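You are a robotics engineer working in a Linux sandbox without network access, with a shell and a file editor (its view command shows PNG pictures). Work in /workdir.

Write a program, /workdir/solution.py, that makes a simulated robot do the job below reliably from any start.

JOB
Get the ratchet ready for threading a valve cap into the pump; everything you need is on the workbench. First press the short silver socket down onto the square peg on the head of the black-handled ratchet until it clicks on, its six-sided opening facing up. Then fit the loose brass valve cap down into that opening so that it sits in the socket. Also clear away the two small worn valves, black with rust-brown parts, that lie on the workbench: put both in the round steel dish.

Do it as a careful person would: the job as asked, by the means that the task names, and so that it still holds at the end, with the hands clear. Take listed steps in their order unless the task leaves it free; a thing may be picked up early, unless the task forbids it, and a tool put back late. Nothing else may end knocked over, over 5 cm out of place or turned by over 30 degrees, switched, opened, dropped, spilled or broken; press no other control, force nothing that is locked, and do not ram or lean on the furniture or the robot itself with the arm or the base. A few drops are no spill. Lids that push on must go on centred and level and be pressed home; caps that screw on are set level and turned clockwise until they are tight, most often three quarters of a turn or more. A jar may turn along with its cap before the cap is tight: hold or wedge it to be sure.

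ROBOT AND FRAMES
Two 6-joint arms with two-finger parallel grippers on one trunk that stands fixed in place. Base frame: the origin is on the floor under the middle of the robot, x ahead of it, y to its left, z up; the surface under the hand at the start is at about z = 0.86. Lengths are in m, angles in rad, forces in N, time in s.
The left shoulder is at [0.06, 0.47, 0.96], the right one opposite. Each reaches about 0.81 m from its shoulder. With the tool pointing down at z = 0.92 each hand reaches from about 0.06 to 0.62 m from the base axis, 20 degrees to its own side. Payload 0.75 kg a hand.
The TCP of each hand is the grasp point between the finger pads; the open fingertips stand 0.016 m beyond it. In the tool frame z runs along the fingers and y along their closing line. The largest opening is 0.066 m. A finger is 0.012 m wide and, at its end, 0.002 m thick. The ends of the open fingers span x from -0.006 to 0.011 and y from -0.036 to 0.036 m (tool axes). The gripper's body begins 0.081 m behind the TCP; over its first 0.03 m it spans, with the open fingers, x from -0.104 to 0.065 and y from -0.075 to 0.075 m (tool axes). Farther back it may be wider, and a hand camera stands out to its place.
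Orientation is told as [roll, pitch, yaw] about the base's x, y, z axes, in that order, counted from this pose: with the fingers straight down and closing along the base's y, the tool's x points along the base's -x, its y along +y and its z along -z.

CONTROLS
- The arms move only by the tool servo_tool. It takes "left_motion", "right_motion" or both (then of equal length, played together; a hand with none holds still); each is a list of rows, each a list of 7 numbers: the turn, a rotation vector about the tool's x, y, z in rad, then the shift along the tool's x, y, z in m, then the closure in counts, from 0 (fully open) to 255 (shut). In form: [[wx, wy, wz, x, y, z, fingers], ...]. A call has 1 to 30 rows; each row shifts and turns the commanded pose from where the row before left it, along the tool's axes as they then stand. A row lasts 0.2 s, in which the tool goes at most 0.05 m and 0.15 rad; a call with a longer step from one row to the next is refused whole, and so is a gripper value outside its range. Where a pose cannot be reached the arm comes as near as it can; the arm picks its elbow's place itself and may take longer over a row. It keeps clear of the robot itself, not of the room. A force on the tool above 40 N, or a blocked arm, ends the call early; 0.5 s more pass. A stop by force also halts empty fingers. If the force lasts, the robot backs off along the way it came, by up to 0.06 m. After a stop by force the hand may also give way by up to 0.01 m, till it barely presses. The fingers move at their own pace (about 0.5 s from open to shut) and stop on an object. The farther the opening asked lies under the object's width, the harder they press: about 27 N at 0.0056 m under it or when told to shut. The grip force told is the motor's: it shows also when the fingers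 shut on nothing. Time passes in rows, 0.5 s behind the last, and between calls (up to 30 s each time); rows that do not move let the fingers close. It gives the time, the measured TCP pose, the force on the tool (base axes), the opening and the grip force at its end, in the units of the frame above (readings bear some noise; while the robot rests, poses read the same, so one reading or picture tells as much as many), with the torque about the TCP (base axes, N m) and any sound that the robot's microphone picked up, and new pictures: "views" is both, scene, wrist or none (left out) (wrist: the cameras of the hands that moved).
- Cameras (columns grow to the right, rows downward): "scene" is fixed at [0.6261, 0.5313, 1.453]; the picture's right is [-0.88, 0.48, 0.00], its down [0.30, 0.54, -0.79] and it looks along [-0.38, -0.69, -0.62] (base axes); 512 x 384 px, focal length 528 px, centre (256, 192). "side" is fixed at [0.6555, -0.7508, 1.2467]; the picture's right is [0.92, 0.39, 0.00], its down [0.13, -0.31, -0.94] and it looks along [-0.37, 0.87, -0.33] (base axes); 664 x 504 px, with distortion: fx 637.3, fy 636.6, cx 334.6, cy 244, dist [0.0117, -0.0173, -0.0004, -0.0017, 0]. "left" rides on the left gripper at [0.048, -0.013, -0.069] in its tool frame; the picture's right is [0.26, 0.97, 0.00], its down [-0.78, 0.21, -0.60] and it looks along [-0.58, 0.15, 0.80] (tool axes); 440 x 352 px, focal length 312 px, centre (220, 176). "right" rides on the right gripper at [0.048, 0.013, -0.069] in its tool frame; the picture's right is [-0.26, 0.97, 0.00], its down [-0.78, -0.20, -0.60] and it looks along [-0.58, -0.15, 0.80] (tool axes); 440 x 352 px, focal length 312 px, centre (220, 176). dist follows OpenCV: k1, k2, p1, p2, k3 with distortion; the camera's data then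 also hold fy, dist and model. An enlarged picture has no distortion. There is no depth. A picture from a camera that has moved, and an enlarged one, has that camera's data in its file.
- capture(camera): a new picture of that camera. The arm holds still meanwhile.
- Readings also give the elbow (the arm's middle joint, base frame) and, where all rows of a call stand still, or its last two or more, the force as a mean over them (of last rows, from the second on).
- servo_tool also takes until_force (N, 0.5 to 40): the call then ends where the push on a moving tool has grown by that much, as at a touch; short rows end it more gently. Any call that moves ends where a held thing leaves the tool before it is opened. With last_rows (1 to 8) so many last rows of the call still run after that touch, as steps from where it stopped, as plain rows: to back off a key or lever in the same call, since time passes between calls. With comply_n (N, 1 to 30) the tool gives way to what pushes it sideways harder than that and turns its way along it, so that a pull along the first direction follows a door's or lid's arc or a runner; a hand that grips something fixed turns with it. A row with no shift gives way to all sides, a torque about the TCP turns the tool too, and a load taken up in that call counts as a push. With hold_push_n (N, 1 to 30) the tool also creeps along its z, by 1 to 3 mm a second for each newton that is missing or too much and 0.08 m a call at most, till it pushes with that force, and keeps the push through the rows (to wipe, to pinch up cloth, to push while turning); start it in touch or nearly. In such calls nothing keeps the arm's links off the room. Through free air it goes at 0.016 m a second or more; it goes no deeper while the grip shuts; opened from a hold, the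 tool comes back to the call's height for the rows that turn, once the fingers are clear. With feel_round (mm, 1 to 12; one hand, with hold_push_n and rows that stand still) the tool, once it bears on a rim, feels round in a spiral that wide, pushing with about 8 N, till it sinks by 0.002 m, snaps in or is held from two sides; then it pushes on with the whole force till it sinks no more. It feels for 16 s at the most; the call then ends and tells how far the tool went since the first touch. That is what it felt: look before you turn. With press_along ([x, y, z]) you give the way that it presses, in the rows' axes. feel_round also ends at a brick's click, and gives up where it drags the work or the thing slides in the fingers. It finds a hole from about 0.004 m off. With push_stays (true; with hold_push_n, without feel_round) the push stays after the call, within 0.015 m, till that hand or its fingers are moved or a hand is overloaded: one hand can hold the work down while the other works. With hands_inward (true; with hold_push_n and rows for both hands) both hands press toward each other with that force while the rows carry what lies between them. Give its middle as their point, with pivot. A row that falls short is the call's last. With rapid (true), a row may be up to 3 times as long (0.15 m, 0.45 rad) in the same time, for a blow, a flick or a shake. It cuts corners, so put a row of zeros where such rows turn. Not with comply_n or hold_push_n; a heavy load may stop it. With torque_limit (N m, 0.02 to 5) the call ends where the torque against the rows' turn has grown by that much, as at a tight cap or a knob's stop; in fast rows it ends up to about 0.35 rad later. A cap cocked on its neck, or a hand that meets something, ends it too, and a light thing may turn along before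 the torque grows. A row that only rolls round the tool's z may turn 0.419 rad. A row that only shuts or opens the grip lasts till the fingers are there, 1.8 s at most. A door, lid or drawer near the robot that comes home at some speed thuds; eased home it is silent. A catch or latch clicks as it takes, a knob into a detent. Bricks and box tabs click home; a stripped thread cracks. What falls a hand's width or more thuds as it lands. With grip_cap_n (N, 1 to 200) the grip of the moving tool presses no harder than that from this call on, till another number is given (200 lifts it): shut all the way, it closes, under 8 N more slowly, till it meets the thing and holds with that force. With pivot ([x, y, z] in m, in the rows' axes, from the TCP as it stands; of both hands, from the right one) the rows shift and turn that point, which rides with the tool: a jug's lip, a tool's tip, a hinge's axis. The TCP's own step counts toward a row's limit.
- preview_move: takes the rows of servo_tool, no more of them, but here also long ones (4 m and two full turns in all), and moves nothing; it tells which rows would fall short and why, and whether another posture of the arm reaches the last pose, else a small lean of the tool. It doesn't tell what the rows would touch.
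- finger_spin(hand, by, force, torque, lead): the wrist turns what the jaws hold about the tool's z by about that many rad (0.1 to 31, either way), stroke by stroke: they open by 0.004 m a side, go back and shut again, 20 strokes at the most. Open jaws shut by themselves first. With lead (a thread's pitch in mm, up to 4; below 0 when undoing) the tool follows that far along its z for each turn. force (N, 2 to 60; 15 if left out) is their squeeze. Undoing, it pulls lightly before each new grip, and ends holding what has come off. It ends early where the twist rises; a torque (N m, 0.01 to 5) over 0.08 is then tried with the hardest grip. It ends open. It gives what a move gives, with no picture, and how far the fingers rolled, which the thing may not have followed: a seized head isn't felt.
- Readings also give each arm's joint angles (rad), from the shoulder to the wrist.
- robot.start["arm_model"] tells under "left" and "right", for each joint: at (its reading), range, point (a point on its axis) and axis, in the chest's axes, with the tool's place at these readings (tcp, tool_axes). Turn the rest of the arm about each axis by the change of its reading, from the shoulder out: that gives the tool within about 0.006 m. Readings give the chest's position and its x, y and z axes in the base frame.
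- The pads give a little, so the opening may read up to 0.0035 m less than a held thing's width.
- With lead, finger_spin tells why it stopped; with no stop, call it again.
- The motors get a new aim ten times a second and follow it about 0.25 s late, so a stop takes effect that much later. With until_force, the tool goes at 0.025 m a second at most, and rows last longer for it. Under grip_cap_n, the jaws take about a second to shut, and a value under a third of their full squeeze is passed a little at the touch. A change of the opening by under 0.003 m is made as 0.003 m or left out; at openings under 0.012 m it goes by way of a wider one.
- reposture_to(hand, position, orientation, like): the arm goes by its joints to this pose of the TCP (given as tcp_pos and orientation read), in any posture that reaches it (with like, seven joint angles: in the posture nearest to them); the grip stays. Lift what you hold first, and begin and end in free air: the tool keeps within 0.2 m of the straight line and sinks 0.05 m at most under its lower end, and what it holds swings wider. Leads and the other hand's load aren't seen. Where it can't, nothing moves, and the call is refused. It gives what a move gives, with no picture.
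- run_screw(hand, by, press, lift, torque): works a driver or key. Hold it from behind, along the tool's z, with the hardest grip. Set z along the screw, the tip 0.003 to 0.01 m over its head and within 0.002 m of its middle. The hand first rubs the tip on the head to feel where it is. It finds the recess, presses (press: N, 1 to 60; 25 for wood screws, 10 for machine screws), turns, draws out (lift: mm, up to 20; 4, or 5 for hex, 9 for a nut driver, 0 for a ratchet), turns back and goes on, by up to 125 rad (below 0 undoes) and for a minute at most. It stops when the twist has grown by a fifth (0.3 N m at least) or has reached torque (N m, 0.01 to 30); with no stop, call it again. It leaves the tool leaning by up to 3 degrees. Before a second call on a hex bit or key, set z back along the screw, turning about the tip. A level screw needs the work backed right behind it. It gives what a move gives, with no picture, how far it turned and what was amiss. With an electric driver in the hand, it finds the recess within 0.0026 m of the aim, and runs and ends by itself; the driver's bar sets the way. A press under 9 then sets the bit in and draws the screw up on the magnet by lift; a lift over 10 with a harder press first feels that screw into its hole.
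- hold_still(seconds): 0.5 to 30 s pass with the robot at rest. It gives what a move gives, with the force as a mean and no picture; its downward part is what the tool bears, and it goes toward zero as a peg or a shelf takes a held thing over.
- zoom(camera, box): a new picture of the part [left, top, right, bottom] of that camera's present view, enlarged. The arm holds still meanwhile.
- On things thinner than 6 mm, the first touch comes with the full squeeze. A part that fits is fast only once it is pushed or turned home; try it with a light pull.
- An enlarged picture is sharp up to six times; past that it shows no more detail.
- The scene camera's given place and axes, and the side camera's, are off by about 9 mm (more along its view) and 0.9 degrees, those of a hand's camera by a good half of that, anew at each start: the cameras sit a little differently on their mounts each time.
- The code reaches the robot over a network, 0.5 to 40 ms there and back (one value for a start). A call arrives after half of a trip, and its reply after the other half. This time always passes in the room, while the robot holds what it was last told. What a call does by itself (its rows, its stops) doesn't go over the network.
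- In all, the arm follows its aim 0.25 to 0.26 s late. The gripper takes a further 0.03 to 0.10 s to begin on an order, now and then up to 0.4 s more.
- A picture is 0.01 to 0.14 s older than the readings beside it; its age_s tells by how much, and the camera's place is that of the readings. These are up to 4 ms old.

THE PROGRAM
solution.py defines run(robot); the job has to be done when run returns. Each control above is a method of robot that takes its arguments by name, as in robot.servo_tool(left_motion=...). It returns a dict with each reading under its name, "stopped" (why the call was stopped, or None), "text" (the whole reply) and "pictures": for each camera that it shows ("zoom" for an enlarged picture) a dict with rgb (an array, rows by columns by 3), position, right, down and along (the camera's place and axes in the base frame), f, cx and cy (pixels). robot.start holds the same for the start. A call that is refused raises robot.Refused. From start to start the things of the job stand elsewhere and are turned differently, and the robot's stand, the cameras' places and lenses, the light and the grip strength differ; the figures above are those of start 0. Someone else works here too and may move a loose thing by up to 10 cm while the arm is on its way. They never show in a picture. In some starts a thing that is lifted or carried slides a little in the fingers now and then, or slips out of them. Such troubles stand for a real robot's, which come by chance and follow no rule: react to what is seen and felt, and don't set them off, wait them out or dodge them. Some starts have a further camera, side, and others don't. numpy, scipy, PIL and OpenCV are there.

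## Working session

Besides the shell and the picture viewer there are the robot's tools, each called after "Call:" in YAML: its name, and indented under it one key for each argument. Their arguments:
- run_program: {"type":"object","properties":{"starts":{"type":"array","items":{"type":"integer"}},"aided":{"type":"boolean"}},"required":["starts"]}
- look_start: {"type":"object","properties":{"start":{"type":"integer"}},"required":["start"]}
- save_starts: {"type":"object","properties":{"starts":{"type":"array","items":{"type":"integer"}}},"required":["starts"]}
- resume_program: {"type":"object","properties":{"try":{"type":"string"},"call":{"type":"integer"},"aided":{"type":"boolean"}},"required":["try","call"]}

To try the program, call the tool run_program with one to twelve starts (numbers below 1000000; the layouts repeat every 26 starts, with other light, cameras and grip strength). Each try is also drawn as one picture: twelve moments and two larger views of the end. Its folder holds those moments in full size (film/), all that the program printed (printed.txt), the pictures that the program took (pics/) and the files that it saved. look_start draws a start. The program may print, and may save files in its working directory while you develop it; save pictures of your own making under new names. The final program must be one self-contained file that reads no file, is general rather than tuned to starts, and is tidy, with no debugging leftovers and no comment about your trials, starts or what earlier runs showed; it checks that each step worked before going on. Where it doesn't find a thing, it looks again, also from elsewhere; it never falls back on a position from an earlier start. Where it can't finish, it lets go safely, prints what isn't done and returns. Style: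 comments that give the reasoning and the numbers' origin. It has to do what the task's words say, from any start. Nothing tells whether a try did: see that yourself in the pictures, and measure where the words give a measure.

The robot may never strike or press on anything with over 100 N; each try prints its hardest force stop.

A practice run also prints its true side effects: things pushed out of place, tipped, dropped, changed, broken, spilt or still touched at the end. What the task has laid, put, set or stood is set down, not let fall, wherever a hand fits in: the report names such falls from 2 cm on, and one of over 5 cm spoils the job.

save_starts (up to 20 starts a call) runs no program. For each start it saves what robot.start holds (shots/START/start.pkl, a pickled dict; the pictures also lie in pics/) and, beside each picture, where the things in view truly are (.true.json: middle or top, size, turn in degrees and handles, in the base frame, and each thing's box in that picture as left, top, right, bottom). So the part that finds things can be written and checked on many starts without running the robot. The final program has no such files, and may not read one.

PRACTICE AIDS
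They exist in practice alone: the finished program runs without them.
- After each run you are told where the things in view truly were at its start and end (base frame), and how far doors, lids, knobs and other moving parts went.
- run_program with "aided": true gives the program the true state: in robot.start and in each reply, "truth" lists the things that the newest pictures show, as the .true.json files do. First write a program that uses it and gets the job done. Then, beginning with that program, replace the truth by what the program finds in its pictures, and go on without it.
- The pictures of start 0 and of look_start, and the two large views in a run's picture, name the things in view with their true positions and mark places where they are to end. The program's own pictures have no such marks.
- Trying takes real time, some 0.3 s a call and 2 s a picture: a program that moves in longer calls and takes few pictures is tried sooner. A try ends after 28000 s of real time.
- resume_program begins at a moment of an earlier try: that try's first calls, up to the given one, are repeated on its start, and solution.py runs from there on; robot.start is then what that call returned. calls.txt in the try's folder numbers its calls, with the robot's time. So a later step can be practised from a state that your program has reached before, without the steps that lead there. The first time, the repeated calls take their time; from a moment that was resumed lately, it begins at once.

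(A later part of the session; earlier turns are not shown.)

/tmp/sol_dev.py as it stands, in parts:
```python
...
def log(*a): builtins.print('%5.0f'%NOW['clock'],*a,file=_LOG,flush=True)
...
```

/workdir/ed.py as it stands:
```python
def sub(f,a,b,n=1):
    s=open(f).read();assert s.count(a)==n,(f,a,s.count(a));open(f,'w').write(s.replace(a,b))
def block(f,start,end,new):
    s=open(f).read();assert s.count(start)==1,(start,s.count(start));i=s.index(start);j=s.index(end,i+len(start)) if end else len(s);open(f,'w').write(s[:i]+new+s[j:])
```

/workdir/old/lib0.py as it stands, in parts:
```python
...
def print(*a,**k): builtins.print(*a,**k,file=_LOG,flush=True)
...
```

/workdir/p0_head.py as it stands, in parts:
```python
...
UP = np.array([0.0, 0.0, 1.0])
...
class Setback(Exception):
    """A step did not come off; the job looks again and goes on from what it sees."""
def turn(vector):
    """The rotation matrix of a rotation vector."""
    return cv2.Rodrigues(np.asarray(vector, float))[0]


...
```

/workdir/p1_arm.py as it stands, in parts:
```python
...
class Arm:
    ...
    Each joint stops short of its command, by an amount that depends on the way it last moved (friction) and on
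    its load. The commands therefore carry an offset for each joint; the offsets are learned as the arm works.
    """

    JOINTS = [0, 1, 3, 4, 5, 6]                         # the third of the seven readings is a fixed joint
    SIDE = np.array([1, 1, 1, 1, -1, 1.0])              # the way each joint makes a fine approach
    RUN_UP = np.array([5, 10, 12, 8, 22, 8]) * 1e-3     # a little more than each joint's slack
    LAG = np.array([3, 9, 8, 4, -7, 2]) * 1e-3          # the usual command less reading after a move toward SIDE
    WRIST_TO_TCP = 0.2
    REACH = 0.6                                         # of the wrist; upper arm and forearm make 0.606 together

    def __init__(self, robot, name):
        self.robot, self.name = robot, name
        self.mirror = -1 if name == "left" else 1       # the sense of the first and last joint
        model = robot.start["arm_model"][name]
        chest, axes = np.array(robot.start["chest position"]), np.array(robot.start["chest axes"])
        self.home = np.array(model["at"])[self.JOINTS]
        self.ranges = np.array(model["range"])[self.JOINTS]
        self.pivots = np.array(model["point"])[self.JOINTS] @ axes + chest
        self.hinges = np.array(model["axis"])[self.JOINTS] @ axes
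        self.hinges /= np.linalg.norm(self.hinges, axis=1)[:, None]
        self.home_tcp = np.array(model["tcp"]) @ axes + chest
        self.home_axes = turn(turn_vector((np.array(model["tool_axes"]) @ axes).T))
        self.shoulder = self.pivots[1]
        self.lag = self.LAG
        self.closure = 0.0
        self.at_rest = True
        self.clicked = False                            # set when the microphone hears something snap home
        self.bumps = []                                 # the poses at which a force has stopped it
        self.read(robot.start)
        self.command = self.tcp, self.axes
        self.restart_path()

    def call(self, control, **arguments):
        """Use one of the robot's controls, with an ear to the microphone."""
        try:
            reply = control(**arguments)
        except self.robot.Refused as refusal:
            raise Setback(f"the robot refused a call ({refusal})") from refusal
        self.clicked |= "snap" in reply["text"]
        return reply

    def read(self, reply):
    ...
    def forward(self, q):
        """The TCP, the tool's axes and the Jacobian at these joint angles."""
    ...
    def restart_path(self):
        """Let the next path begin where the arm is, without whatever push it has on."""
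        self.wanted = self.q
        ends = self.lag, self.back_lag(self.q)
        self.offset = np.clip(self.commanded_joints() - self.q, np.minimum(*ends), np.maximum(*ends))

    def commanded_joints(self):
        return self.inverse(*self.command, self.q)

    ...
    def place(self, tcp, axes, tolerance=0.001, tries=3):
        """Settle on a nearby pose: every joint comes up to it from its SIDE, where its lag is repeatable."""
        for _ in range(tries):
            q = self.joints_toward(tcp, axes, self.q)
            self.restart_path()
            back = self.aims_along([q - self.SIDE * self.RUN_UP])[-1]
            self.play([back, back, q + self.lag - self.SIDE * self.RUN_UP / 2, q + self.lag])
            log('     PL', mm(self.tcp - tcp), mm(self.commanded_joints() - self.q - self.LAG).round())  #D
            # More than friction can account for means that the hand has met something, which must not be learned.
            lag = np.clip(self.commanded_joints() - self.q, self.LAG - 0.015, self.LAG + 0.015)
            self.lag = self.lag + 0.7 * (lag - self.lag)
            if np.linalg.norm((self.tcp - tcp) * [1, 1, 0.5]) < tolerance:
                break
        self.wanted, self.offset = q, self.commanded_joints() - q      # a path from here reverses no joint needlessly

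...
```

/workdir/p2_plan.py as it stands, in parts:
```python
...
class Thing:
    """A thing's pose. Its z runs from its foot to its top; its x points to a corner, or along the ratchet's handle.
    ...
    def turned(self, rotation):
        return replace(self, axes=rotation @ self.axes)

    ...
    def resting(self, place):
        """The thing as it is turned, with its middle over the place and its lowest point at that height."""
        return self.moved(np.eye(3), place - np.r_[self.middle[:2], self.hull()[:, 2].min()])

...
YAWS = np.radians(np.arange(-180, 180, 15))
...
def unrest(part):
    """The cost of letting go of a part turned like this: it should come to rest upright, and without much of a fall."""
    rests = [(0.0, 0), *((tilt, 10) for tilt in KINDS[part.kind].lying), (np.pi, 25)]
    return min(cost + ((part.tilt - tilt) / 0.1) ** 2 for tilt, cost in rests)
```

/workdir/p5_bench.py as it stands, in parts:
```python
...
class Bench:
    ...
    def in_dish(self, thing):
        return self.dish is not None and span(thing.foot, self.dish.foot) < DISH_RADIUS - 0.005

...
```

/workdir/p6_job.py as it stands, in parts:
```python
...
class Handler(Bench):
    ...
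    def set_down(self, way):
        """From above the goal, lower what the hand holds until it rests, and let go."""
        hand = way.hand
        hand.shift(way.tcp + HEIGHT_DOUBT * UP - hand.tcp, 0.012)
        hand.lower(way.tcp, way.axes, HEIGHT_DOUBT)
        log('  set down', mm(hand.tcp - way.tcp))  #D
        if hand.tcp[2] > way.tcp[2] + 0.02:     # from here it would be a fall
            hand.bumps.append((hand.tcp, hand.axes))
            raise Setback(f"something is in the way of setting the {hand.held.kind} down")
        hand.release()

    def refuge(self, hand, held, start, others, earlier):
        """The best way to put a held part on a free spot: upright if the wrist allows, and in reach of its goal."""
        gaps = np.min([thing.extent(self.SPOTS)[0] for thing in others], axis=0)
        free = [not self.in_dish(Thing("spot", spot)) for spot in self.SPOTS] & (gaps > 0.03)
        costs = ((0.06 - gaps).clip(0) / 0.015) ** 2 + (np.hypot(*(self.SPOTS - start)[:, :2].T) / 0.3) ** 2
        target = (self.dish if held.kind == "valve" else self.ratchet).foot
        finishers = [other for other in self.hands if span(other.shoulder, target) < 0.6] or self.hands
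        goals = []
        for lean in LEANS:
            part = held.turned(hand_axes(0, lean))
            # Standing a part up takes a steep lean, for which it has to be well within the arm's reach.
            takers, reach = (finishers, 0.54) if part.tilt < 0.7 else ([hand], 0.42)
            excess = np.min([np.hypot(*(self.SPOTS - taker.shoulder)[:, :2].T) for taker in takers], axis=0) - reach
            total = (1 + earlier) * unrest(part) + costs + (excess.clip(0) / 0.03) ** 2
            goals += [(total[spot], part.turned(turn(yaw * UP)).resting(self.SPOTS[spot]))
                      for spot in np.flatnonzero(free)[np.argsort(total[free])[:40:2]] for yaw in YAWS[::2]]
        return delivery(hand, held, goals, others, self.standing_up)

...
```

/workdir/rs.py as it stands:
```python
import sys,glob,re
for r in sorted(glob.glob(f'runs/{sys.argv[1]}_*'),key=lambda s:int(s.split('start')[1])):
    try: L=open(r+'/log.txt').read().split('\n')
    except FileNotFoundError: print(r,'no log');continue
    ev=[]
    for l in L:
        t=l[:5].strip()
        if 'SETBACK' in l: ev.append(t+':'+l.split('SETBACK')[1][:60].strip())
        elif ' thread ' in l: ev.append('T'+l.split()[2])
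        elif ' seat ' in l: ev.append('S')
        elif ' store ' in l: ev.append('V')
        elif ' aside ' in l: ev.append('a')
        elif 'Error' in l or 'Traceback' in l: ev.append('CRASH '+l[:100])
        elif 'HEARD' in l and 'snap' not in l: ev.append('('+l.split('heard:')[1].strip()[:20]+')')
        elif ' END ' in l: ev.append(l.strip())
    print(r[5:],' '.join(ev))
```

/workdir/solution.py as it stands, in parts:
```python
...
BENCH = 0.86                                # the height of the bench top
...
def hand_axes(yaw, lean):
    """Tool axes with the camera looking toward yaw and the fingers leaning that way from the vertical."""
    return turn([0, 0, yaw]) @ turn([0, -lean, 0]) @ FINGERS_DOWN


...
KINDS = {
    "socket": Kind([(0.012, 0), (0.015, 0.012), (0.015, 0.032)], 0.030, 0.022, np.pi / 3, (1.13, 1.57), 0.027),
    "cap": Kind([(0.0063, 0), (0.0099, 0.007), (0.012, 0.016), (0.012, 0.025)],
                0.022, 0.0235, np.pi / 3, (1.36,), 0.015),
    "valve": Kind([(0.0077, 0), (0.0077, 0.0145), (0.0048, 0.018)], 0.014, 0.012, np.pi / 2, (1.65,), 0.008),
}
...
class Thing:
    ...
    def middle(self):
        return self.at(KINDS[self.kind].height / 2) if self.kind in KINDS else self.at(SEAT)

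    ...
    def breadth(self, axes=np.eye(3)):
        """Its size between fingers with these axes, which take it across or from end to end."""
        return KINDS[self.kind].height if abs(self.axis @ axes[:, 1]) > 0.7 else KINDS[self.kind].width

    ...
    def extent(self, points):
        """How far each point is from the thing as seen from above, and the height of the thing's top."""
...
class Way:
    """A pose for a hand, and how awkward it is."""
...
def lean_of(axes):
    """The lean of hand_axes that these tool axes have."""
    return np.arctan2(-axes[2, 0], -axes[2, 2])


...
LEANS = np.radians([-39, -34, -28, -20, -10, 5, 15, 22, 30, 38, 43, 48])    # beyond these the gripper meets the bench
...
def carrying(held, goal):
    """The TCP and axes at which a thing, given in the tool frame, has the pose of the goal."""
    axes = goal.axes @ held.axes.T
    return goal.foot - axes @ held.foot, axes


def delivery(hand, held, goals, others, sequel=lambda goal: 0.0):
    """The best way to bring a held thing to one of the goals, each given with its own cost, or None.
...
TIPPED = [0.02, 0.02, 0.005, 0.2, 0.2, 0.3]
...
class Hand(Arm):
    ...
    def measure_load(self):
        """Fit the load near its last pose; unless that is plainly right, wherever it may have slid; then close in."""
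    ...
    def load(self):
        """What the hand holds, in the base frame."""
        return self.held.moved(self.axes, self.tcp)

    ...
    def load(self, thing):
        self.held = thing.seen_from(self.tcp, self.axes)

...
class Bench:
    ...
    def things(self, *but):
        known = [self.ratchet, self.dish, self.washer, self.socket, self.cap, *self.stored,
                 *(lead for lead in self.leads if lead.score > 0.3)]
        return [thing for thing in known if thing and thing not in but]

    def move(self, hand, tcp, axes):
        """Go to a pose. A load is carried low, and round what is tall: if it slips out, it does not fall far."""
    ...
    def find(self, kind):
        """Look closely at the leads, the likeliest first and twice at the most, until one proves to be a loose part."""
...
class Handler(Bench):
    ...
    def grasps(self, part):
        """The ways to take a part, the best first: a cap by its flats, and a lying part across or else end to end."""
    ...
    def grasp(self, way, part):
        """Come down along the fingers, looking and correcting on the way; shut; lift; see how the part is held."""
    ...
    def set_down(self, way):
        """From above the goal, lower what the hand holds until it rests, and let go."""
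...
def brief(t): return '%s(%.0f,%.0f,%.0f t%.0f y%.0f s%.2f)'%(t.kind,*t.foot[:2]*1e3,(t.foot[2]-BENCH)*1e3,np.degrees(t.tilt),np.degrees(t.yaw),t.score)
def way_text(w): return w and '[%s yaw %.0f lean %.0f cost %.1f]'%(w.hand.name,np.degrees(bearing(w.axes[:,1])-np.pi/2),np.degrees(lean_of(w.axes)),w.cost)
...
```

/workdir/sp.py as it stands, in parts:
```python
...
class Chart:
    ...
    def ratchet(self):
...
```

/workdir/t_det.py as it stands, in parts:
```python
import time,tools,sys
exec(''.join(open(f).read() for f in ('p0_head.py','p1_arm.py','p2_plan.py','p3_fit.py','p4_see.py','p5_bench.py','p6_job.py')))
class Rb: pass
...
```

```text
truly, at the end (base frame, m): ratchet wrench drive middle [0.314, -0.01, 0.887], turned to 0.6 degrees (shut 0.0, open 360.0); brass valve cap middle [0.312, -0.01, 0.91], turned 66.0 degrees; wrench socket middle [0.314, -0.01, 0.898], turned -172.0 degrees; worn valve middle [0.45, -0.176, 0.883], turned 68.0 degrees; steel parts dish middle [0.436, -0.203, 0.881], turned -138.0 degrees; worn valve middle [0.456, -0.228, 0.883], turned -95.0 degrees; ratchet wrench middle [0.312, 0.101, 0.874], turned -89.0 degrees; off button middle [0.566, -0.162, 1.194], slid to -0.0 (shut 0.0, open 0.004); coupler sleeve middle [0.568, 0.168, 1.209], slid to -0.0 (shut 0.0, open 0.005); on button middle [0.566, -0.162, 1.214], slid to -0.0 (shut 0.0, open 0.004); wheel middle [0.543, -0.134, 0.962], turned to -0.0 degrees (shut 0.0, open 360.0); warning tag middle [0.639, -0.305, 1.099], turned to -0.0 degrees (shut 0.0, open 80.0); pressure knob middle [0.639, 0.168, 1.279], turned to 0.0 degrees (shut 0.0, open 330.0)
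truly, parts that move: ratchet wrench drive turns from 0 (shut) to 360 (open) degrees: -0 at the start, -0 to 0.6 on the way, 0.6 at the end; coupler sleeve slides from 0 (shut) to 5 (open) mm: -0 at the start, -0 to -0 on the way, -0 at the end; wheel turns from 0 (shut) to 360 (open) degrees: -0 at the start, -0 to -0 on the way, -0 at the end; off button slides from 0 (shut) to 4 (open) mm: -0 at the start, -0 to -0 on the way, -0 at the end; on button slides from 0 (shut) to 4 (open) mm: -0 at the start, -0 to -0 on the way, -0 at the end; pressure knob turns from 0 (shut) to 330 (open) degrees: 0 at the start, 0 to 0 on the way, 0 at the end; warning tag turns from 0 (shut) to 80 (open) degrees: -0 at the start, -0 to -0 on the way, -0 at the end; torque setting grip turns from 0 (shut) to 300 (open) degrees: 0 at the start, 0 to 0 on the way, 0 at the end
Done: the socket has clicked on, the cap sits in it, and both valves are in the dish.

start 159: the program ran to its end; ended at 381 s after 333 calls; force stops 0; side effects: none; picture: runs/063_start159/film.png
truly, at the start (base frame, m): ratchet wrench drive middle [0.31, -0.008, 0.887], turned to -0.0 degrees (shut 0.0, open 360.0); brass valve cap middle [0.47, -0.029, 0.873], turned 65.0 degrees; wrench socket middle [0.437, 0.114, 0.876], turned 17.0 degrees; worn valve middle [0.365, 0.052, 0.869], turned -133.0 degrees; steel parts dish middle [0.397, -0.202, 0.881], turned 42.0 degrees; worn valve middle [0.413, -0.02, 0.869], turned 11.0 degrees; ratchet wrench middle [0.31, 0.103, 0.874], turned -90.0 degrees; ratchet wrench reversing dial middle [0.31, -0.008, 0.863], turned to -0.0 degrees (shut 0.0, open 40.0); off button middle [0.566, -0.162, 1.194], slid to -0.0 (shut 0.0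, open 0.004); wheel middle [0.543, -0.134, 0.962], turned to -0.0 degrees (shut 0.0, open 360.0); on button middle [0.566, -0.162, 1.214], slid to -0.0 (shut 0.0, open 0.004); coupler sleeve middle [0.568, 0.168, 1.209], slid to -0.0 (shut 0.0, open 0.005); flat screwdriver middle [0.502, 0.417, 0.87], turned 1.0 degrees; warning tag middle [0.639, -0.306, 1.099], turned to -0.0 degrees (shut 0.0, open 80.0); pressure knob middle [0.639, 0.168, 1.279], turned to 0.0 degrees (shut 0.0, open 330.0)
truly, at the end (base frame, m): ratchet wrench drive middle [0.313, -0.009, 0.887], turned to 3.2 degrees (shut 0.0, open 360.0); brass valve cap middle [0.314, -0.007, 0.91], turned 70.0 degrees; wrench socket middle [0.313, -0.009, 0.898], turned 10.0 degrees; worn valve middle [0.404, -0.172, 0.883], turned -93.0 degrees; steel parts dish middle [0.397, -0.202, 0.881], turned 42.0 degrees; worn valve middle [0.386, -0.221, 0.883], turned 11.0 degrees; ratchet wrench middle [0.311, 0.102, 0.874], turned -89.0 degrees; off button middle [0.566, -0.162, 1.194], slid to -0.0 (shut 0.0, open 0.004); coupler sleeve middle [0.568, 0.168, 1.209], slid to -0.0 (shut 0.0, open 0.005); on button middle [0.566, -0.162, 1.214], slid to -0.0 (shut 0.0, open 0.004); flat screwdriver middle [0.502, 0.417, 0.87], turned 1.0 degrees; wheel middle [0.543, -0.134, 0.962], turned to -0.0 degrees (shut 0.0, open 360.0); torque setting grip middle [0.399, 0.509, 0.874], turned to 0.0 degrees (shut 0.0, open 300.0); warning tag middle [0.639, -0.306, 1.099], turned to -0.0 degrees (shut 0.0, open 80.0); ratchet wrench reversing dial middle [0.313, -0.009, 0.863], turned to 0.1 degrees (shut 0.0, open 40.0); long-nose pliers middle [0.403, 0.587, 0.866], turned 8.0 degrees
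truly, parts that move: ratchet wrench drive turns from 0 (shut) to 360 (open) degrees: -0 at the start, -0.1 to 3.3 on the way, 3.2 at the end; ratchet wrench reversing dial turns from 0 (shut) to 40 (open) degrees: -0 at the start, -0 to 0.1 on the way, 0.1 at the end; off button slides from 0 (shut) to 4 (open) mm: -0 at the start, -0 to -0 on the way, -0 at the end; wheel turns from 0 (shut) to 360 (open) degrees: -0 at the start, -0 to -0 on the way, -0 at the end; on button slides from 0 (shut) to 4 (open) mm: -0 at the start, -0 to -0 on the way, -0 at the end; coupler sleeve slides from 0 (shut) to 5 (open) mm: -0 at the start, -0 to -0 on the way, -0 at the end; warning tag turns from 0 (shut) to 80 (open) degrees: -0 at the start, -0 to -0 on the way, -0 at the end; pressure knob turns from 0 (shut) to 330 (open) degrees: 0 at the start, 0 to 0 on the way, 0 at the end
Looking again: the socket is not where it was.
Done: the socket has clicked on, the cap sits in it, and both valves are in the dish.

start 160: the program ran to its end; ended at 319 s after 291 calls; force stops 0; side effects: none; picture: runs/063_start160/film.png
truly, at the start (base frame, m): ratchet wrench drive middle [0.36, 0.042, 0.887], turned to -0.0 degrees (shut 0.0, open 360.0); brass valve cap middle [0.508, 0.103, 0.873], turned 84.0 degrees; wrench socket middle [0.472, 0.291, 0.876], turned 92.0 degrees; worn valve middle [0.525, -0.084, 0.869], turned -170.0 degrees; steel parts dish middle [0.417, -0.189, 0.881], turned -3.0 degrees; worn valve middle [0.39, -0.034, 0.869], turned -31.0 degrees; ratchet wrench middle [0.36, 0.153, 0.874], turned -90.0 degrees; ratchet wrench reversing dial middle [0.36, 0.042, 0.863], turned to -0.0 degrees (shut 0.0, open 40.0);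 coupler sleeve middle [0.618, 0.218, 1.209], slid to -0.0 (shut 0.0, open 0.005); wheel middle [0.593, -0.084, 0.962], turned to -0.0 degrees (shut 0.0, open 360.0); off button middle [0.616, -0.112, 1.194], slid to -0.0 (shut 0.0, open 0.004); on button middle [0.616, -0.112, 1.214], slid to -0.0 (shut 0.0, open 0.004); relief valve middle [0.68, 0.061, 1.144], turned 0.0 degrees; flat screwdriver middle [0.552, 0.467, 0.87], turned 1.0 degrees; brass blanking plug middle [0.685, 0.083, 1.208], turned 0.0 degrees; pressure knob middle [0.689, 0.218, 1.279], turned to 0.0 degrees (shut 0.0, open 330.0)
truly, at the end (base frame, m): ratchet wrench drive middle [0.363, 0.041, 0.887], turned to -0.1 degrees (shut 0.0, open 360.0); brass valve cap middle [0.363, 0.041, 0.909], turned 35.0 degrees; wrench socket middle [0.363, 0.041, 0.898], turned 96.0 degrees; worn valve middle [0.403, -0.172, 0.883], turned -141.0 degrees; steel parts dish middle [0.417, -0.189, 0.881], turned -3.0 degrees; worn valve middle [0.441, -0.188, 0.883], turned -51.0 degrees; ratchet wrench middle [0.362, 0.152, 0.874], turned -89.0 degrees; coupler sleeve middle [0.618, 0.218, 1.209], slid to -0.0 (shut 0.0, open 0.005); ratchet wrench reversing dial middle [0.363, 0.041, 0.863], turned to 0.2 degrees (shut 0.0, open 40.0); flat screwdriver middle [0.552, 0.467, 0.87], turned 1.0 degrees; off button middle [0.616, -0.112, 1.194], slid to -0.0 (shut 0.0, open 0.004); on button middle [0.616, -0.112, 1.214], slid to -0.0 (shut 0.0, open 0.004); torque setting grip middle [0.449, 0.559, 0.874], turned to 0.0 degrees (shut 0.0, open 300.0); wheel middle [0.593, -0.084, 0.962], turned to -0.0 degrees (shut 0.0, open 360.0); warning tag middle [0.689, -0.256, 1.099], turned to -0.0 degrees (shut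 0.0, open 80.0)
truly, parts that move: ratchet wrench drive turns from 0 (shut) to 360 (open) degrees: -0 at the start, -0.1 to -0 on the way, -0.1 at the end; ratchet wrench reversing dial turns from 0 (shut) to 40 (open) degrees: -0 at the start, -0 to 0.2 on the way, 0.2 at the end; coupler sleeve slides from 0 (shut) to 5 (open) mm: -0 at the start, -0 to -0 on the way, -0 at the end; wheel turns from 0 (shut) to 360 (open) degrees: -0 at the start, -0 to -0 on the way, -0 at the end; off button slides from 0 (shut) to 4 (open) mm: -0 at the start, -0 to -0 on the way, -0 at the end; on button slides from 0 (shut) to 4 (open) mm: -0 at the start, -0 to -0 on the way, -0 at the end; pressure knob turns from 0 (shut) to 330 (open) degrees: 0 at the start, 0 to 0 on the way, 0 at the end; warning tag turns from 0 (shut) to 80 (open) degrees: -0 at the start, -0 to -0 on the way, -0 at the end
Looking again: the socket is not where it was.
Done: the socket has clicked on, the cap sits in it, and both valves are in the dish.

start 161: the program ran to its end; ended at 303 s after 291 calls; force stops 0; side effects: none; picture: runs/063_start161/film.png
truly, at the start (base frame, m): ratchet wrench drive middle [0.31, -0.008, 0.887], turned to -0.0 degrees (shut 0.0, open 360.0); brass valve cap middle [0.398, 0.214, 0.873], turned -8.0 degrees; wrench socket middle [0.457, 0.096, 0.876], turned -2.0 degrees; worn valve middle [0.384, -0.057, 0.869], turned 123.0 degrees; steel parts dish middle [0.375, -0.185, 0.881], turned 159.0 degrees; worn valve middle [0.465, 0.005, 0.869], turned 157.0 degrees; ratchet wrench middle [0.31, 0.103, 0.874], turned -90.0 degrees; coupler sleeve middle [0.568, 0.168, 1.209], slid to -0.0 (shut 0.0, open 0.005); wheel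 middle [0.543, -0.134, 0.962], turned to -0.0 degrees (shut 0.0, open 360.0); off button middle [0.566, -0.162, 1.194], slid to -0.0 (shut 0.0, open 0.004); on button middle [0.566, -0.162, 1.214], slid to -0.0 (shut 0.0, open 0.004); flat screwdriver middle [0.502, 0.417, 0.87], turned 1.0 degrees; pressure knob middle [0.639, 0.168, 1.279], turned to 0.0 degrees (shut 0.0, open 330.0)
truly, at the end (base frame, m): ratchet wrench drive middle [0.313, -0.008, 0.887], turned to 6.7 degrees (shut 0.0, open 360.0); brass valve cap middle [0.312, -0.009, 0.91], turned -48.0 degrees; wrench socket middle [0.313, -0.008, 0.898], turned 13.0 degrees; worn valve middle [0.385, -0.162, 0.883], turned 123.0 degrees; steel parts dish middle [0.375, -0.185, 0.881], turned 159.0 degrees; worn valve middle [0.369, -0.203, 0.883], turned 159.0 degrees; ratchet wrench middle [0.312, 0.103, 0.874], turned -89.0 degrees; off button middle [0.566, -0.162, 1.194], slid to -0.0 (shut 0.0, open 0.004); coupler sleeve middle [0.568, 0.168, 1.209], slid to -0.0 (shut 0.0, open 0.005); on button middle [0.566, -0.162, 1.214], slid to -0.0 (shut 0.0, open 0.004); flat screwdriver middle [0.502, 0.417, 0.87], turned 1.0 degrees; wheel middle [0.543, -0.134, 0.962], turned to -0.0 degrees (shut 0.0, open 360.0); pressure knob middle [0.639, 0.168, 1.279], turned to 0.0 degrees (shut 0.0, open 330.0)
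truly, parts that move: ratchet wrench drive turns from 0 (shut) to 360 (open) degrees: -0 at the start, -0 to 6.7 on the way, 6.7 at the end; coupler sleeve slides from 0 (shut) to 5 (open) mm: -0 at the start, -0 to -0 on the way, -0 at the end; wheel turns from 0 (shut) to 360 (open) degrees: -0 at the start, -0 to -0 on the way, -0 at the end; off button slides from 0 (shut) to 4 (open) mm: -0 at the start, -0 to -0 on the way, -0 at the end; on button slides from 0 (shut) to 4 (open) mm: -0 at the start, -0 to -0 on the way, -0 at the end; pressure knob turns from 0 (shut) to 330 (open) degrees: 0 at the start, 0 to 0 on the way, 0 at the end; pliers handle turns from 0 (shut) to 24 (open) degrees: 16 at the start, 16 to 16 on the way, 16 at the end; ratchet wrench reversing dial turns from 0 (shut) to 40 (open) degrees: -0 at the start, -0 to 0.1 on the way, 0 at the end
Done: the socket has clicked on, the cap sits in it, and both valves are in the dish.

start 162: the program ran to its end; ended at 292 s after 283 calls; force stops 0; side effects: none; picture: runs/063_start162/film.png
truly, at the start (base frame, m): ratchet wrench drive middle [0.31, -0.008, 0.887], turned to -0.0 degrees (shut 0.0, open 360.0); brass valve cap middle [0.462, 0.072, 0.873], turned -1.0 degrees; wrench socket middle [0.372, 0.15, 0.876], turned -34.0 degrees; worn valve middle [0.297, -0.097, 0.869], turned 168.0 degrees; steel parts dish middle [0.326, -0.227, 0.881], turned 146.0 degrees; worn valve middle [0.46, 0.137, 0.869], turned -102.0 degrees; ratchet wrench middle [0.31, 0.103, 0.874], turned -90.0 degrees; ratchet wrench reversing dial middle [0.31, -0.008, 0.863], turned to -0.0 degrees (shut 0.0, open 40.0); coupler sleeve middle [0.568, 0.168, 1.209], slid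 to -0.0 (shut 0.0, open 0.005); wheel middle [0.543, -0.134, 0.962], turned to -0.0 degrees (shut 0.0, open 360.0); off button middle [0.566, -0.162, 1.194], slid to -0.0 (shut 0.0, open 0.004); on button middle [0.566, -0.162, 1.214], slid to -0.0 (shut 0.0, open 0.004); relief valve middle [0.63, 0.011, 1.144], turned 0.0 degrees; flat screwdriver middle [0.502, 0.418, 0.87], turned 1.0 degrees; brass blanking plug middle [0.635, 0.033, 1.208], turned 0.0 degrees; pressure knob middle [0.639, 0.168, 1.279], turned to 0.0 degrees (shut 0.0, open 330.0)
truly, at the end (base frame, m): ratchet wrench drive middle [0.314, -0.01, 0.887], turned to 0.4 degrees (shut 0.0, open 360.0); brass valve cap middle [0.313, -0.011, 0.91], turned -23.0 degrees; wrench socket middle [0.314, -0.01, 0.898], turned 98.0 degrees; worn valve middle [0.343, -0.206, 0.883], turned 136.0 degrees; steel parts dish middle [0.326, -0.227, 0.881], turned 146.0 degrees; worn valve middle [0.318, -0.246, 0.883], turned -105.0 degrees; ratchet wrench middle [0.311, 0.101, 0.874], turned -89.0 degrees; off button middle [0.566, -0.162, 1.194], slid to -0.0 (shut 0.0, open 0.004); coupler sleeve middle [0.568, 0.168, 1.209], slid to -0.0 (shut 0.0, open 0.005); on button middle [0.566, -0.162, 1.214], slid to -0.0 (shut 0.0, open 0.004); flat screwdriver middle [0.502, 0.418, 0.87], turned 1.0 degrees; wheel middle [0.543, -0.134, 0.962], turned to -0.0 degrees (shut 0.0, open 360.0); torque setting grip middle [0.398, 0.509, 0.874], turned to 0.0 degrees (shut 0.0, open 300.0); ratchet wrench reversing dial middle [0.314, -0.01, 0.863], turned to 0.2 degrees (shut 0.0, open 40.0); long-nose pliers middle [0.403, 0.587, 0.866], turned 8.0 degrees; pressure knob middle [0.639, 0.168, 1.279], turned to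 0.0 degrees (shut 0.0, open 330.0)
truly, parts that move: ratchet wrench drive turns from 0 (shut) to 360 (open) degrees: -0 at the start, -0.1 to 0.4 on the way, 0.4 at the end; ratchet wrench reversing dial turns from 0 (shut) to 40 (open) degrees: -0 at the start, -0 to 0.3 on the way, 0.2 at the end; coupler sleeve slides from 0 (shut) to 5 (open) mm: -0 at the start, -0 to -0 on the way, -0 at the end; wheel turns from 0 (shut) to 360 (open) degrees: -0 at the start, -0 to -0 on the way, -0 at the end; off button slides from 0 (shut) to 4 (open) mm: -0 at the start, -0 to -0 on the way, -0 at the end; on button slides from 0 (shut) to 4 (open) mm: -0 at the start, -0 to -0 on the way, -0 at the end; pressure knob turns from 0 (shut) to 330 (open) degrees: 0 at the start, 0 to 0 on the way, 0 at the end; torque setting grip turns from 0 (shut) to 300 (open) degrees: 0 at the start, 0 to 0 on the way, 0 at the end
Done: the socket has clicked on, the cap sits in it, and both valves are in the dish.

start 163: the program ran to its end; ended at 254 s after 244 calls; force stops 0; side effects: none; picture: runs/063_start163/film.png
truly, at the start (base frame, m): ratchet wrench drive middle [0.31, -0.008, 0.887], turned to -0.0 degrees (shut 0.0, open 360.0); brass valve cap middle [0.442, -0.011, 0.873], turned 18.0 degrees; wrench socket middle [0.424, 0.301, 0.876], turned -117.0 degrees; worn valve middle [0.366, 0.063, 0.869], turned -3.0 degrees; steel parts dish middle [0.303, -0.279, 0.881], turned -155.0 degrees; worn valve middle [0.442, -0.085, 0.869], turned 3.0 degrees; ratchet wrench middle [0.31, 0.103, 0.874], turned -90.0 degrees; coupler sleeve middle [0.568, 0.168, 1.209], slid to -0.0 (shut 0.0, open 0.005); wheel middle [0.543, -0.134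, 0.962], turned to -0.0 degrees (shut 0.0, open 360.0); off button middle [0.566, -0.162, 1.194], slid to -0.0 (shut 0.0, open 0.004); on button middle [0.566, -0.162, 1.214], slid to -0.0 (shut 0.0, open 0.004); relief valve middle [0.63, 0.011, 1.144], turned 0.0 degrees; pressure knob middle [0.639, 0.168, 1.279], turned to 0.0 degrees (shut 0.0, open 330.0); flat screwdriver middle [0.502, 0.417, 0.87], turned 1.0 degrees; brass blanking plug middle [0.635, 0.033, 1.208], turned 0.0 degrees; torque setting grip middle [0.399, 0.509, 0.874], turned to 0.0 degrees (shut 0.0, open 300.0)
truly, at the end (base frame, m): ratchet wrench drive middle [0.311, -0.007, 0.887], turned to 23.5 degrees (shut 0.0, open 360.0); brass valve cap middle [0.31, -0.01, 0.91], turned 30.0 degrees; wrench socket middle [0.311, -0.007, 0.898], turned -150.0 degrees; worn valve middle [0.288, -0.254, 0.883], turned -29.0 degrees; steel parts dish middle [0.303, -0.279, 0.881], turned -155.0 degrees; worn valve middle [0.331, -0.276, 0.883], turned -31.0 degrees; ratchet wrench middle [0.31, 0.104, 0.874], turned -90.0 degrees; off button middle [0.566, -0.162, 1.194], slid to -0.0 (shut 0.0, open 0.004); on button middle [0.566, -0.162, 1.214], slid to -0.0 (shut 0.0, open 0.004); coupler sleeve middle [0.568, 0.168, 1.209], slid to -0.0 (shut 0.0, open 0.005); flat screwdriver middle [0.502, 0.417, 0.87], turned 1.0 degrees; wheel middle [0.543, -0.134, 0.962], turned to -0.0 degrees (shut 0.0, open 360.0); torque setting grip middle [0.399, 0.509, 0.874], turned to 0.0 degrees (shut 0.0, open 300.0); warning tag middle [0.639, -0.306, 1.099], turned to -0.0 degrees (shut 0.0, open 80.0); pressure knob middle [0.639, 0.168, 1.279], turned to 0.0 degrees (shut 0.0, open 330.0)
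truly, parts that move: ratchet wrench drive turns from 0 (shut) to 360 (open) degrees: -0 at the start, -0 to 23.5 on the way, 23.5 at the end; coupler sleeve slides from 0 (shut) to 5 (open) mm: -0 at the start, -0 to -0 on the way, -0 at the end; wheel turns from 0 (shut) to 360 (open) degrees: -0 at the start, -0 to -0 on the way, -0 at the end; off button slides from 0 (shut) to 4 (open) mm: -0 at the start, -0 to -0 on the way, -0 at the end; on button slides from 0 (shut) to 4 (open) mm: -0 at the start, -0 to -0 on the way, -0 at the end; pressure knob turns from 0 (shut) to 330 (open) degrees: 0 at the start, 0 to 0 on the way, 0 at the end; torque setting grip turns from 0 (shut) to 300 (open) degrees: 0 at the start, 0 to 0 on the way, 0 at the end; warning tag turns from 0 (shut) to 80 (open) degrees: -0 at the start, -0 to -0 on the way, -0 at the end
Done: the socket has clicked on, the cap sits in it, and both valves are in the dish.
```

```bash
cd /workdir && python3 rs.py 063 | cut -c1-220; cat > t_pl.py <<'E'
import glob,re,numpy as np,sys
np.set_printoptions(suppress=True,precision=1,linewidth=200)
R=[]
for f in glob.glob(f'runs/{sys.argv[1]}_*/log.txt'):
    for l in open(f):
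        if ' PL ' in l: R.append([float(x) for x in re.findall(r'-?\d+\.?\d*',l)]+[int(f.split('start')[1].split('/')[0])])
R=np.array(R);print(len(R));print(np.percentile(R[:,1:10],[0,1,50,99,100],axis=0))
m=np.linalg.norm(R[:,1:4],axis=1);print(R[np.argsort(-m)[:5]])
E
python3 t_pl.py 063; grep -E "store|dish|SETBACK|fetch valve|aside|set down" runs/063_start155/log.txt | awk '$1>250' | sed -E 's/ +/ /g' | cut -c1-170 | head -40
```

```text
063_start146 T0 S V V V V 281 END cpu 23
063_start153 T0 S V V V V 271 END cpu 22
063_start154 T0 S 191:the valve is not where it was V V V V 326 END cpu 23
063_start155 61:the socket is not where it was T0 S V 254:the dish is not where it was a V V V 376:the dish is out of reach a V V 484 END cpu 35
063_start156 T0 S V V V V 263 END cpu 19
063_start157 T0 T1 152:the cap is not where it was S V V V V 339 END cpu 25
063_start158 T0 S V V V V 250 END cpu 19
063_start159 51:the socket is not where it was a T0 S V V V V 381 END cpu 28
063_start160 54:the socket is not where it was T0 S V V V V 319 END cpu 25
063_start161 T0 T1 S V V V V 303 END cpu 23
063_start162 T0 S V V a V V 292 END cpu 24
063_start163 T0 S V V V V 254 END cpu 18
179
[[ -3.1  -2.6  -3.8  -9.  -10.  -15.  -22.  -10.  -34. ]
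 [ -2.9  -2.3  -3.6  -8.2  -8.  -11.4 -15.  -10.  -28.2]
 [  0.   -0.1  -0.1   0.    0.   -1.   -2.    0.    0. ]
 [  2.6   2.5   2.9   4.    8.2  12.2  24.2   8.2  12.2]
 [  2.7   2.7   3.1   5.   10.   14.   29.   11.   14. ]]
[[ 79.    2.7   2.5   2.7  -1.    1.    2.    4.   -9.   -6.  157. ]
 [214.   -2.1   0.3  -3.8  -3.   -1.    4.    2.   -6.   -1.  158. ]
 [147.   -1.5   1.3  -3.8  -4.    4.  -11.   12.    5.  -13.  155. ]
 [205.    1.5   0.4  -3.5  -4.   -2.   -2.   11.    2.   -4.  155. ]
 [260.   -2.9   2.   -1.5  -5.   -6.    7.   -3.  -10.   -0.  157. ]]
 254 #80 locate dish(352,-119,2 t3 y-2 s0.33) d [ 8.7 -3.9 6.8] | off true [ 3. -11. 2.] tilt 0
 254 SETBACK the dish is not where it was
 255 aside [left yaw -60 lean -39 cost 41.5] valve(386,227,7 t65 y28 s0.68)
 267 set down [-0.5 -0.3 -3.7]
 295 #86 locate dish(368,-108,-2 t3 y2 s0.82) d [-11.3 19.5 -2.5] | off true [17. 1. -2.] tilt 0
 295 #86 locate dish(336,-113,1 t4 y2 s0.86) d [-7.1 -2. 1.5] | off true [-13. -4. 1.] tilt 0
 295 #86 locate dish(337,-121,-1 t3 y-0 s0.88) d [-5.9 -2.3 -0.5] | off true [-12. -12. -0.] tilt 0
 295 #86 locate dish(616,-113,1 t1 y-2 s0.53) d [ 38.2 -10. 1. ] | off true [266. -4. 1.] tilt 0
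 295 survey ratchet(313,32,0 t0 y87 s1.00) dish(337,-121,-1 t3 y-0 s0.88) washer(532,-93,102 t87 y-6 s0.93) valve(496,-45,0 t0 y0 s1.00) valve(399,218,0 t0 y0 s1.00) valv
 300 #87 locate dish(343,-116,-4 t3 y-0 s0.84) d [ 6.4 5.2 -3.9] | off true [-6. -7. -4.] tilt 0
 300 stored
 303 fetch valve(479,-55,-3 t2 y31 s0.63) direct [left yaw -45 lean 43 cost 8.2] best [left yaw -45 lean 43 cost 8.2]
 322 store [left yaw -75 lean 43 cost 4.9] valve(331,-138,14 t4 y5 s0.68)
 328 #94 locate dish(355,-110,3 t2 y2 s0.43) d [11.9 5.3 6.5] | off true [ 6. -2. 3.] tilt 0
 328 store [left yaw -76 lean 41 cost 3.7] valve(343,-132,14 t3 y4 s0.68)
 336 set down [-0.4 -1.7 -1.7]
 347 #95 locate dish(345,-111,-8 t1 y1 s0.71) d [-10.1 -0.4 -7.8] | off true [-5. -2. -8.] tilt 0
 347 stored valve(342,-130,6 t0 y0 s0.00)
 354 fetch valve(386,223,12 t90 y-148 s0.62) direct [left yaw -59 lean 22 cost 5.7] best [left yaw -59 lean 22 cost 5.7]
 369 store [left yaw -59 lean 21 cost 5.4] valve(328,-81,22 t90 y-150 s0.60)
 376 #102 locate dish(352,-118,-1 t1 y-1 s0.38) d [ 7.1 -6.6 6.7] | off true [ 2. -9. -1.] tilt 0
 376 SETBACK the dish is out of reach
 377 aside [left yaw -30 lean 15 cost 11.4] valve(402,225,9 t96 y-164 s0.60)
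 388 set down [-0.2 -1.5 2.3]
 417 #108 locate dish(368,-105,-8 t3 y2 s0.82) d [-8.1 17. -7.6] | off true [17. 4. -8.] tilt 0
 417 #108 locate dish(618,-141,0 t0 y-0 s0.31) d [34.4 -1.4 0.4] | off true [268. -32. 0.] tilt 0
 417 #108 locate dish(338,-108,3 t4 y1 s0.86) d [-7.3 -7.3 3. ] | off true [-11. 0. 3.] tilt 0
 417 #108 locate dish(567,-5,8 t1 y-0 s0.33) d [-14.9 12.2 7.7] | off true [217. 104. 8.] tilt 0
 417 #108 locate dish(337,-117,1 t3 y0 s0.77) d [-10.1 -0.5 0.6] | off true [-12. -8. 1.] tilt 0
 417 #108 locate dish(608,-75,-1 t1 y1 s0.51) d [30.3 18.6 -0.6] | off true [258. 34. -1.] tilt 0
 417 survey ratchet(313,32,0 t0 y87 s1.00) dish(338,-108,3 t4 y1 s0.86) washer(532,-93,102 t87 y-6 s0.93) valve(363,-124,0 t0 y0 s1.00) valve(423,221,0 t0 y0 s1.00) valve
 423 #109 locate dish(342,-116,-5 t3 y1 s0.85) d [ 4.2 -7.5 -4.9] | off true [-7. -7. -5.] tilt 0
 423 stored valve(339,-133,9 t0 y0 s0.00)
 432 fetch valve(404,225,1 t96 y69 s0.68) direct [left yaw -26 lean 22 cost 6.8] best [left yaw -26 lean 22 cost 6.8]
 450 store [left yaw -61 lean 22 cost 6.7] valve(325,-86,23 t98 y37 s0.62)
 456 #118 locate dish(349,-109,1 t2 y1 s0.39) d [6.8 6.8 6.4] | off true [-0. -0. 1.] tilt 0
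 456 store [left yaw -61 lean 20 cost 6.6] valve(332,-80,24 t99 y38 s0.62)
 464 set down [ 1. -0.9 0.1]
 475 #119 locate dish(343,-116,-3 t3 y1 s0.85) d [-6.1 -6.8 -3.2] | off true [-6. -7. -3.] tilt 0
 475 stored valve(340,-133,11 t0 y0 s0.00) valve(334,-88,11 t0 y0 s0.00)
```

```bash
cd /workdir && cat > e1.py <<'E'
from ed import *
sub('p1_arm.py','''    WRIST_TO_TCP = 0.2
''','''    LAG_SPREAD = np.array([10, 12, 15, 30, 12, 35]) * 1e-3      # how far from that it is found to lie in free air
    WRIST_TO_TCP = 0.2
''')
sub('p1_arm.py','''            # More than friction can account for means that the hand has met something, which must not be learned.
            lag = np.clip(self.commanded_joints() - self.q, self.LAG - 0.015, self.LAG + 0.015)
''','''            if np.linalg.norm(self.tcp - self.forward(q)[0]) > 0.008:      # in free air it comes within 5 mm
                self.bump("something is in the hand's way")
            lag = np.clip(self.commanded_joints() - self.q, self.LAG - self.LAG_SPREAD, self.LAG + self.LAG_SPREAD)
''')
sub('p1_arm.py','''            self.restart_path()
            if "left the tool" not in reply["stopped"]:
                self.bumps.append(self.command)
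            raise Setback(reply["stopped"])
''','''            self.restart_path()
            if "left the tool" in reply["stopped"]:
                raise Setback(reply["stopped"])
            self.bump(reply["stopped"])

    def bump(self, reason):
        """Give up a move that has met something. Keep the pose in mind, but not offsets that may have come from it."""
        self.bumps.append((self.tcp, self.axes))
        self.lag = self.LAG
        raise Setback(reason)
''')
sub('p1_arm.py','# the poses at which a force has stopped it','# the poses at which it has met something')
sub('p6_job.py','''            hand.bumps.append((hand.tcp, hand.axes))
            raise Setback(f"something is in the way of setting the {hand.held.kind} down")
''','''            hand.bump(f"something is in the way of setting the {hand.held.kind} down")
''')
sub('p6_job.py','''        free = [not self.in_dish(Thing("spot", spot)) for spot in self.SPOTS] & (gaps > 0.03)
''','''        free = [not self.in_dish(Thing("spot", spot)) for spot in self.SPOTS] & (gaps > 0.03)
        ranges = {other: np.hypot(*(self.SPOTS - other.shoulder)[:, :2].T) for other in self.hands}
''')
sub('p6_job.py','''            takers, reach = (finishers, 0.54) if part.tilt < 0.7 else ([hand], 0.42)
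            excess = np.min([np.hypot(*(self.SPOTS - taker.shoulder)[:, :2].T) for taker in takers], axis=0) - reach
            total = (1 + earlier) * unrest(part) + costs + (excess.clip(0) / 0.03) ** 2
            goals += [(total[spot], part.turned(turn(yaw * UP)).resting(self.SPOTS[spot]))
                      for spot in np.flatnonzero(free)[np.argsort(total[free])[:40:2]] for yaw in YAWS[::2]]
''','''            takers, reach = (finishers, 0.54) if part.tilt < 0.7 or part.kind == "valve" else ([hand], 0.42)
            excess = np.min([ranges[taker] for taker in takers], axis=0) - reach
            total = (1 + earlier) * unrest(part) + costs + (excess.clip(0) / 0.03) ** 2
            spots = np.flatnonzero(free & (ranges[hand] < 0.57 + hand.WRIST_TO_TCP * abs(np.sin(lean))))
            goals += [(total[spot], part.turned(turn(yaw * UP)).resting(self.SPOTS[spot]))
                      for spot in spots[np.argsort(total[spots])[:40:2]] for yaw in YAWS[::2]]
''')
E
python3 e1.py; sed -n 1,30p p1_arm.py; (python3 t_det.py 3 "[1,2]" > a.txt & python3 t_det.py 4 "[0,3]" > b.txt; wait); cat a.txt b.txt | cut -c1-250
```

```text
# ---------------------------------------------------------------- arms

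class Arm:
    """One arm, moved so that its soft joints end where they are wanted.

    Each joint stops short of its command, by an amount that depends on the way it last moved (friction) and on
    its load. The commands therefore carry an offset for each joint; the offsets are learned as the arm works.
    """

    JOINTS = [0, 1, 3, 4, 5, 6]                         # the third of the seven readings is a fixed joint
    SIDE = np.array([1, 1, 1, 1, -1, 1.0])              # the way each joint makes a fine approach
    RUN_UP = np.array([5, 10, 12, 8, 22, 8]) * 1e-3     # a little more than each joint's slack
    LAG = np.array([3, 9, 8, 4, -7, 2]) * 1e-3          # the usual command less reading after a move toward SIDE
    LAG_SPREAD = np.array([10, 12, 15, 30, 12, 35]) * 1e-3      # how far from that it is found to lie in free air
    WRIST_TO_TCP = 0.2
    REACH = 0.6                                         # of the wrist; upper arm and forearm make 0.606 together

    def __init__(self, robot, name):
        self.robot, self.name = robot, name
        self.mirror = -1 if name == "left" else 1       # the sense of the first and last joint
        model = robot.start["arm_model"][name]
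        chest, axes = np.array(robot.start["chest position"]), np.array(robot.start["chest axes"])
        self.home = np.array(model["at"])[self.JOINTS]
        self.ranges = np.array(model["range"])[self.JOINTS]
        self.pivots = np.array(model["point"])[self.JOINTS] @ axes + chest
        self.hinges = np.array(model["axis"])[self.JOINTS] @ axes
        self.hinges /= np.linalg.norm(self.hinges, axis=1)[:, None]
        self.home_tcp = np.array(model["tcp"]) @ axes + chest
        self.home_axes = turn(turn_vector((np.array(model["tool_axes"]) @ axes).T))
        self.shoulder = self.pivots[1]
14 cap t78 [402.  58.] axis 79 wash 169 Gl-101/38 c10 Al-150/-39 (310,20 t1) c0 Gr30/22 c0
detours [25 15 11  1] crowding [ 0.2  1.7  5.1 10.2] 132s
3 socket t65 [501. 143.] axis 90 wash 65 Gl-90/30 c18 Al-60/-34 (410,240 t1) c0 Gl-30/15 c0
12 socket t65 [534.   9.] axis -107 wash 26 Gl-17/48 c12 Al-90/30 (410,300 t66) c0 Gl8/30 c0 Al-30/-34 (390,300 t1) c0 Gl-30/15 c0
25 valve t95 [492. -95.] axis -24 wash 29 Gr-204/-39 c12
detours [23 19 10] crowding [ 0.   0.4  3.8 17.6] 120s
```

```bash
cd /workdir && cat dev.sh && cat > d3_tip.py <<'E'

def scramble(job,kind,rng):
    for step in range(2):
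        part=job.find(kind)[0]
        ways=[w for w in job.grasps(part) if (lean_of(w.axes)>0.6 if step==0 else part.breadth(w.axes)==KINDS[kind].width)]
        hand=ways[0].hand;job.grasp(ways[0],part)
        gaps=np.min([t.extent(job.SPOTS)[0] for t in job.things()],axis=0)
        spots=[s+[0.02*step,0,0] for s,g in zip(job.SPOTS,gaps) if g>0.045 and s[1]>-0.08 and not job.in_dish(Thing('spot',s))]
        goals=[]
        for lean in LEANS:
            p=hand.held.turned(hand_axes(0,lean))
            if abs(p.tilt-KINDS[kind].lying[0])<0.12:
                goals+=[(rng.uniform(0,30),p.turned(turn(rng.uniform(0,7)*UP)).resting(spots[rng.integers(len(spots))])) for _ in range(60)]
        way=delivery(hand,hand.held,goals,job.things())
        log('TIP',way_text(way),brief(way.goal))
        job.move(hand,way.tcp+0.02*UP,way.axes);hand.measure_load()
        goal=hand.load.resting(np.r_[way.goal.middle[:2],BENCH])
        job.set_down(Way(hand,*carrying(hand.held,goal),0.0))
        job.leads.append(Thing(goal.kind,np.r_[goal.middle[:2],BENCH],score=1.1))
    log('SETBACK TIPPED',kind)
TIPS={}
def tipped(name,kind):
    plain=getattr(Job,name)
    def f(job):
        rng=TIPS.setdefault('rng',np.random.default_rng(int(abs(job.ratchet.foot[0])*1e9)))
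        which=TIPS.setdefault('which','cap' if rng.random()<0.65 else 'socket')
        if kind==which and not TIPS.get('done'):
            scramble(job,kind,rng);TIPS['done']=1
        plain(job)
    setattr(Job,name,f)
tipped('mount_socket','socket');tipped('seat_cap','cap')
E
./dev.sh && cat d3_tip.py >> solution.py && python3 -c "import solution"
```

```text
#!/bin/bash
cat p0_head.py p1_arm.py p2_plan.py p3_fit.py p4_see.py p5_bench.py p6_job.py d2_dev.py > solution.py
python3 -m pyflakes solution.py 2>/dev/null || python3 -m py_compile solution.py
```

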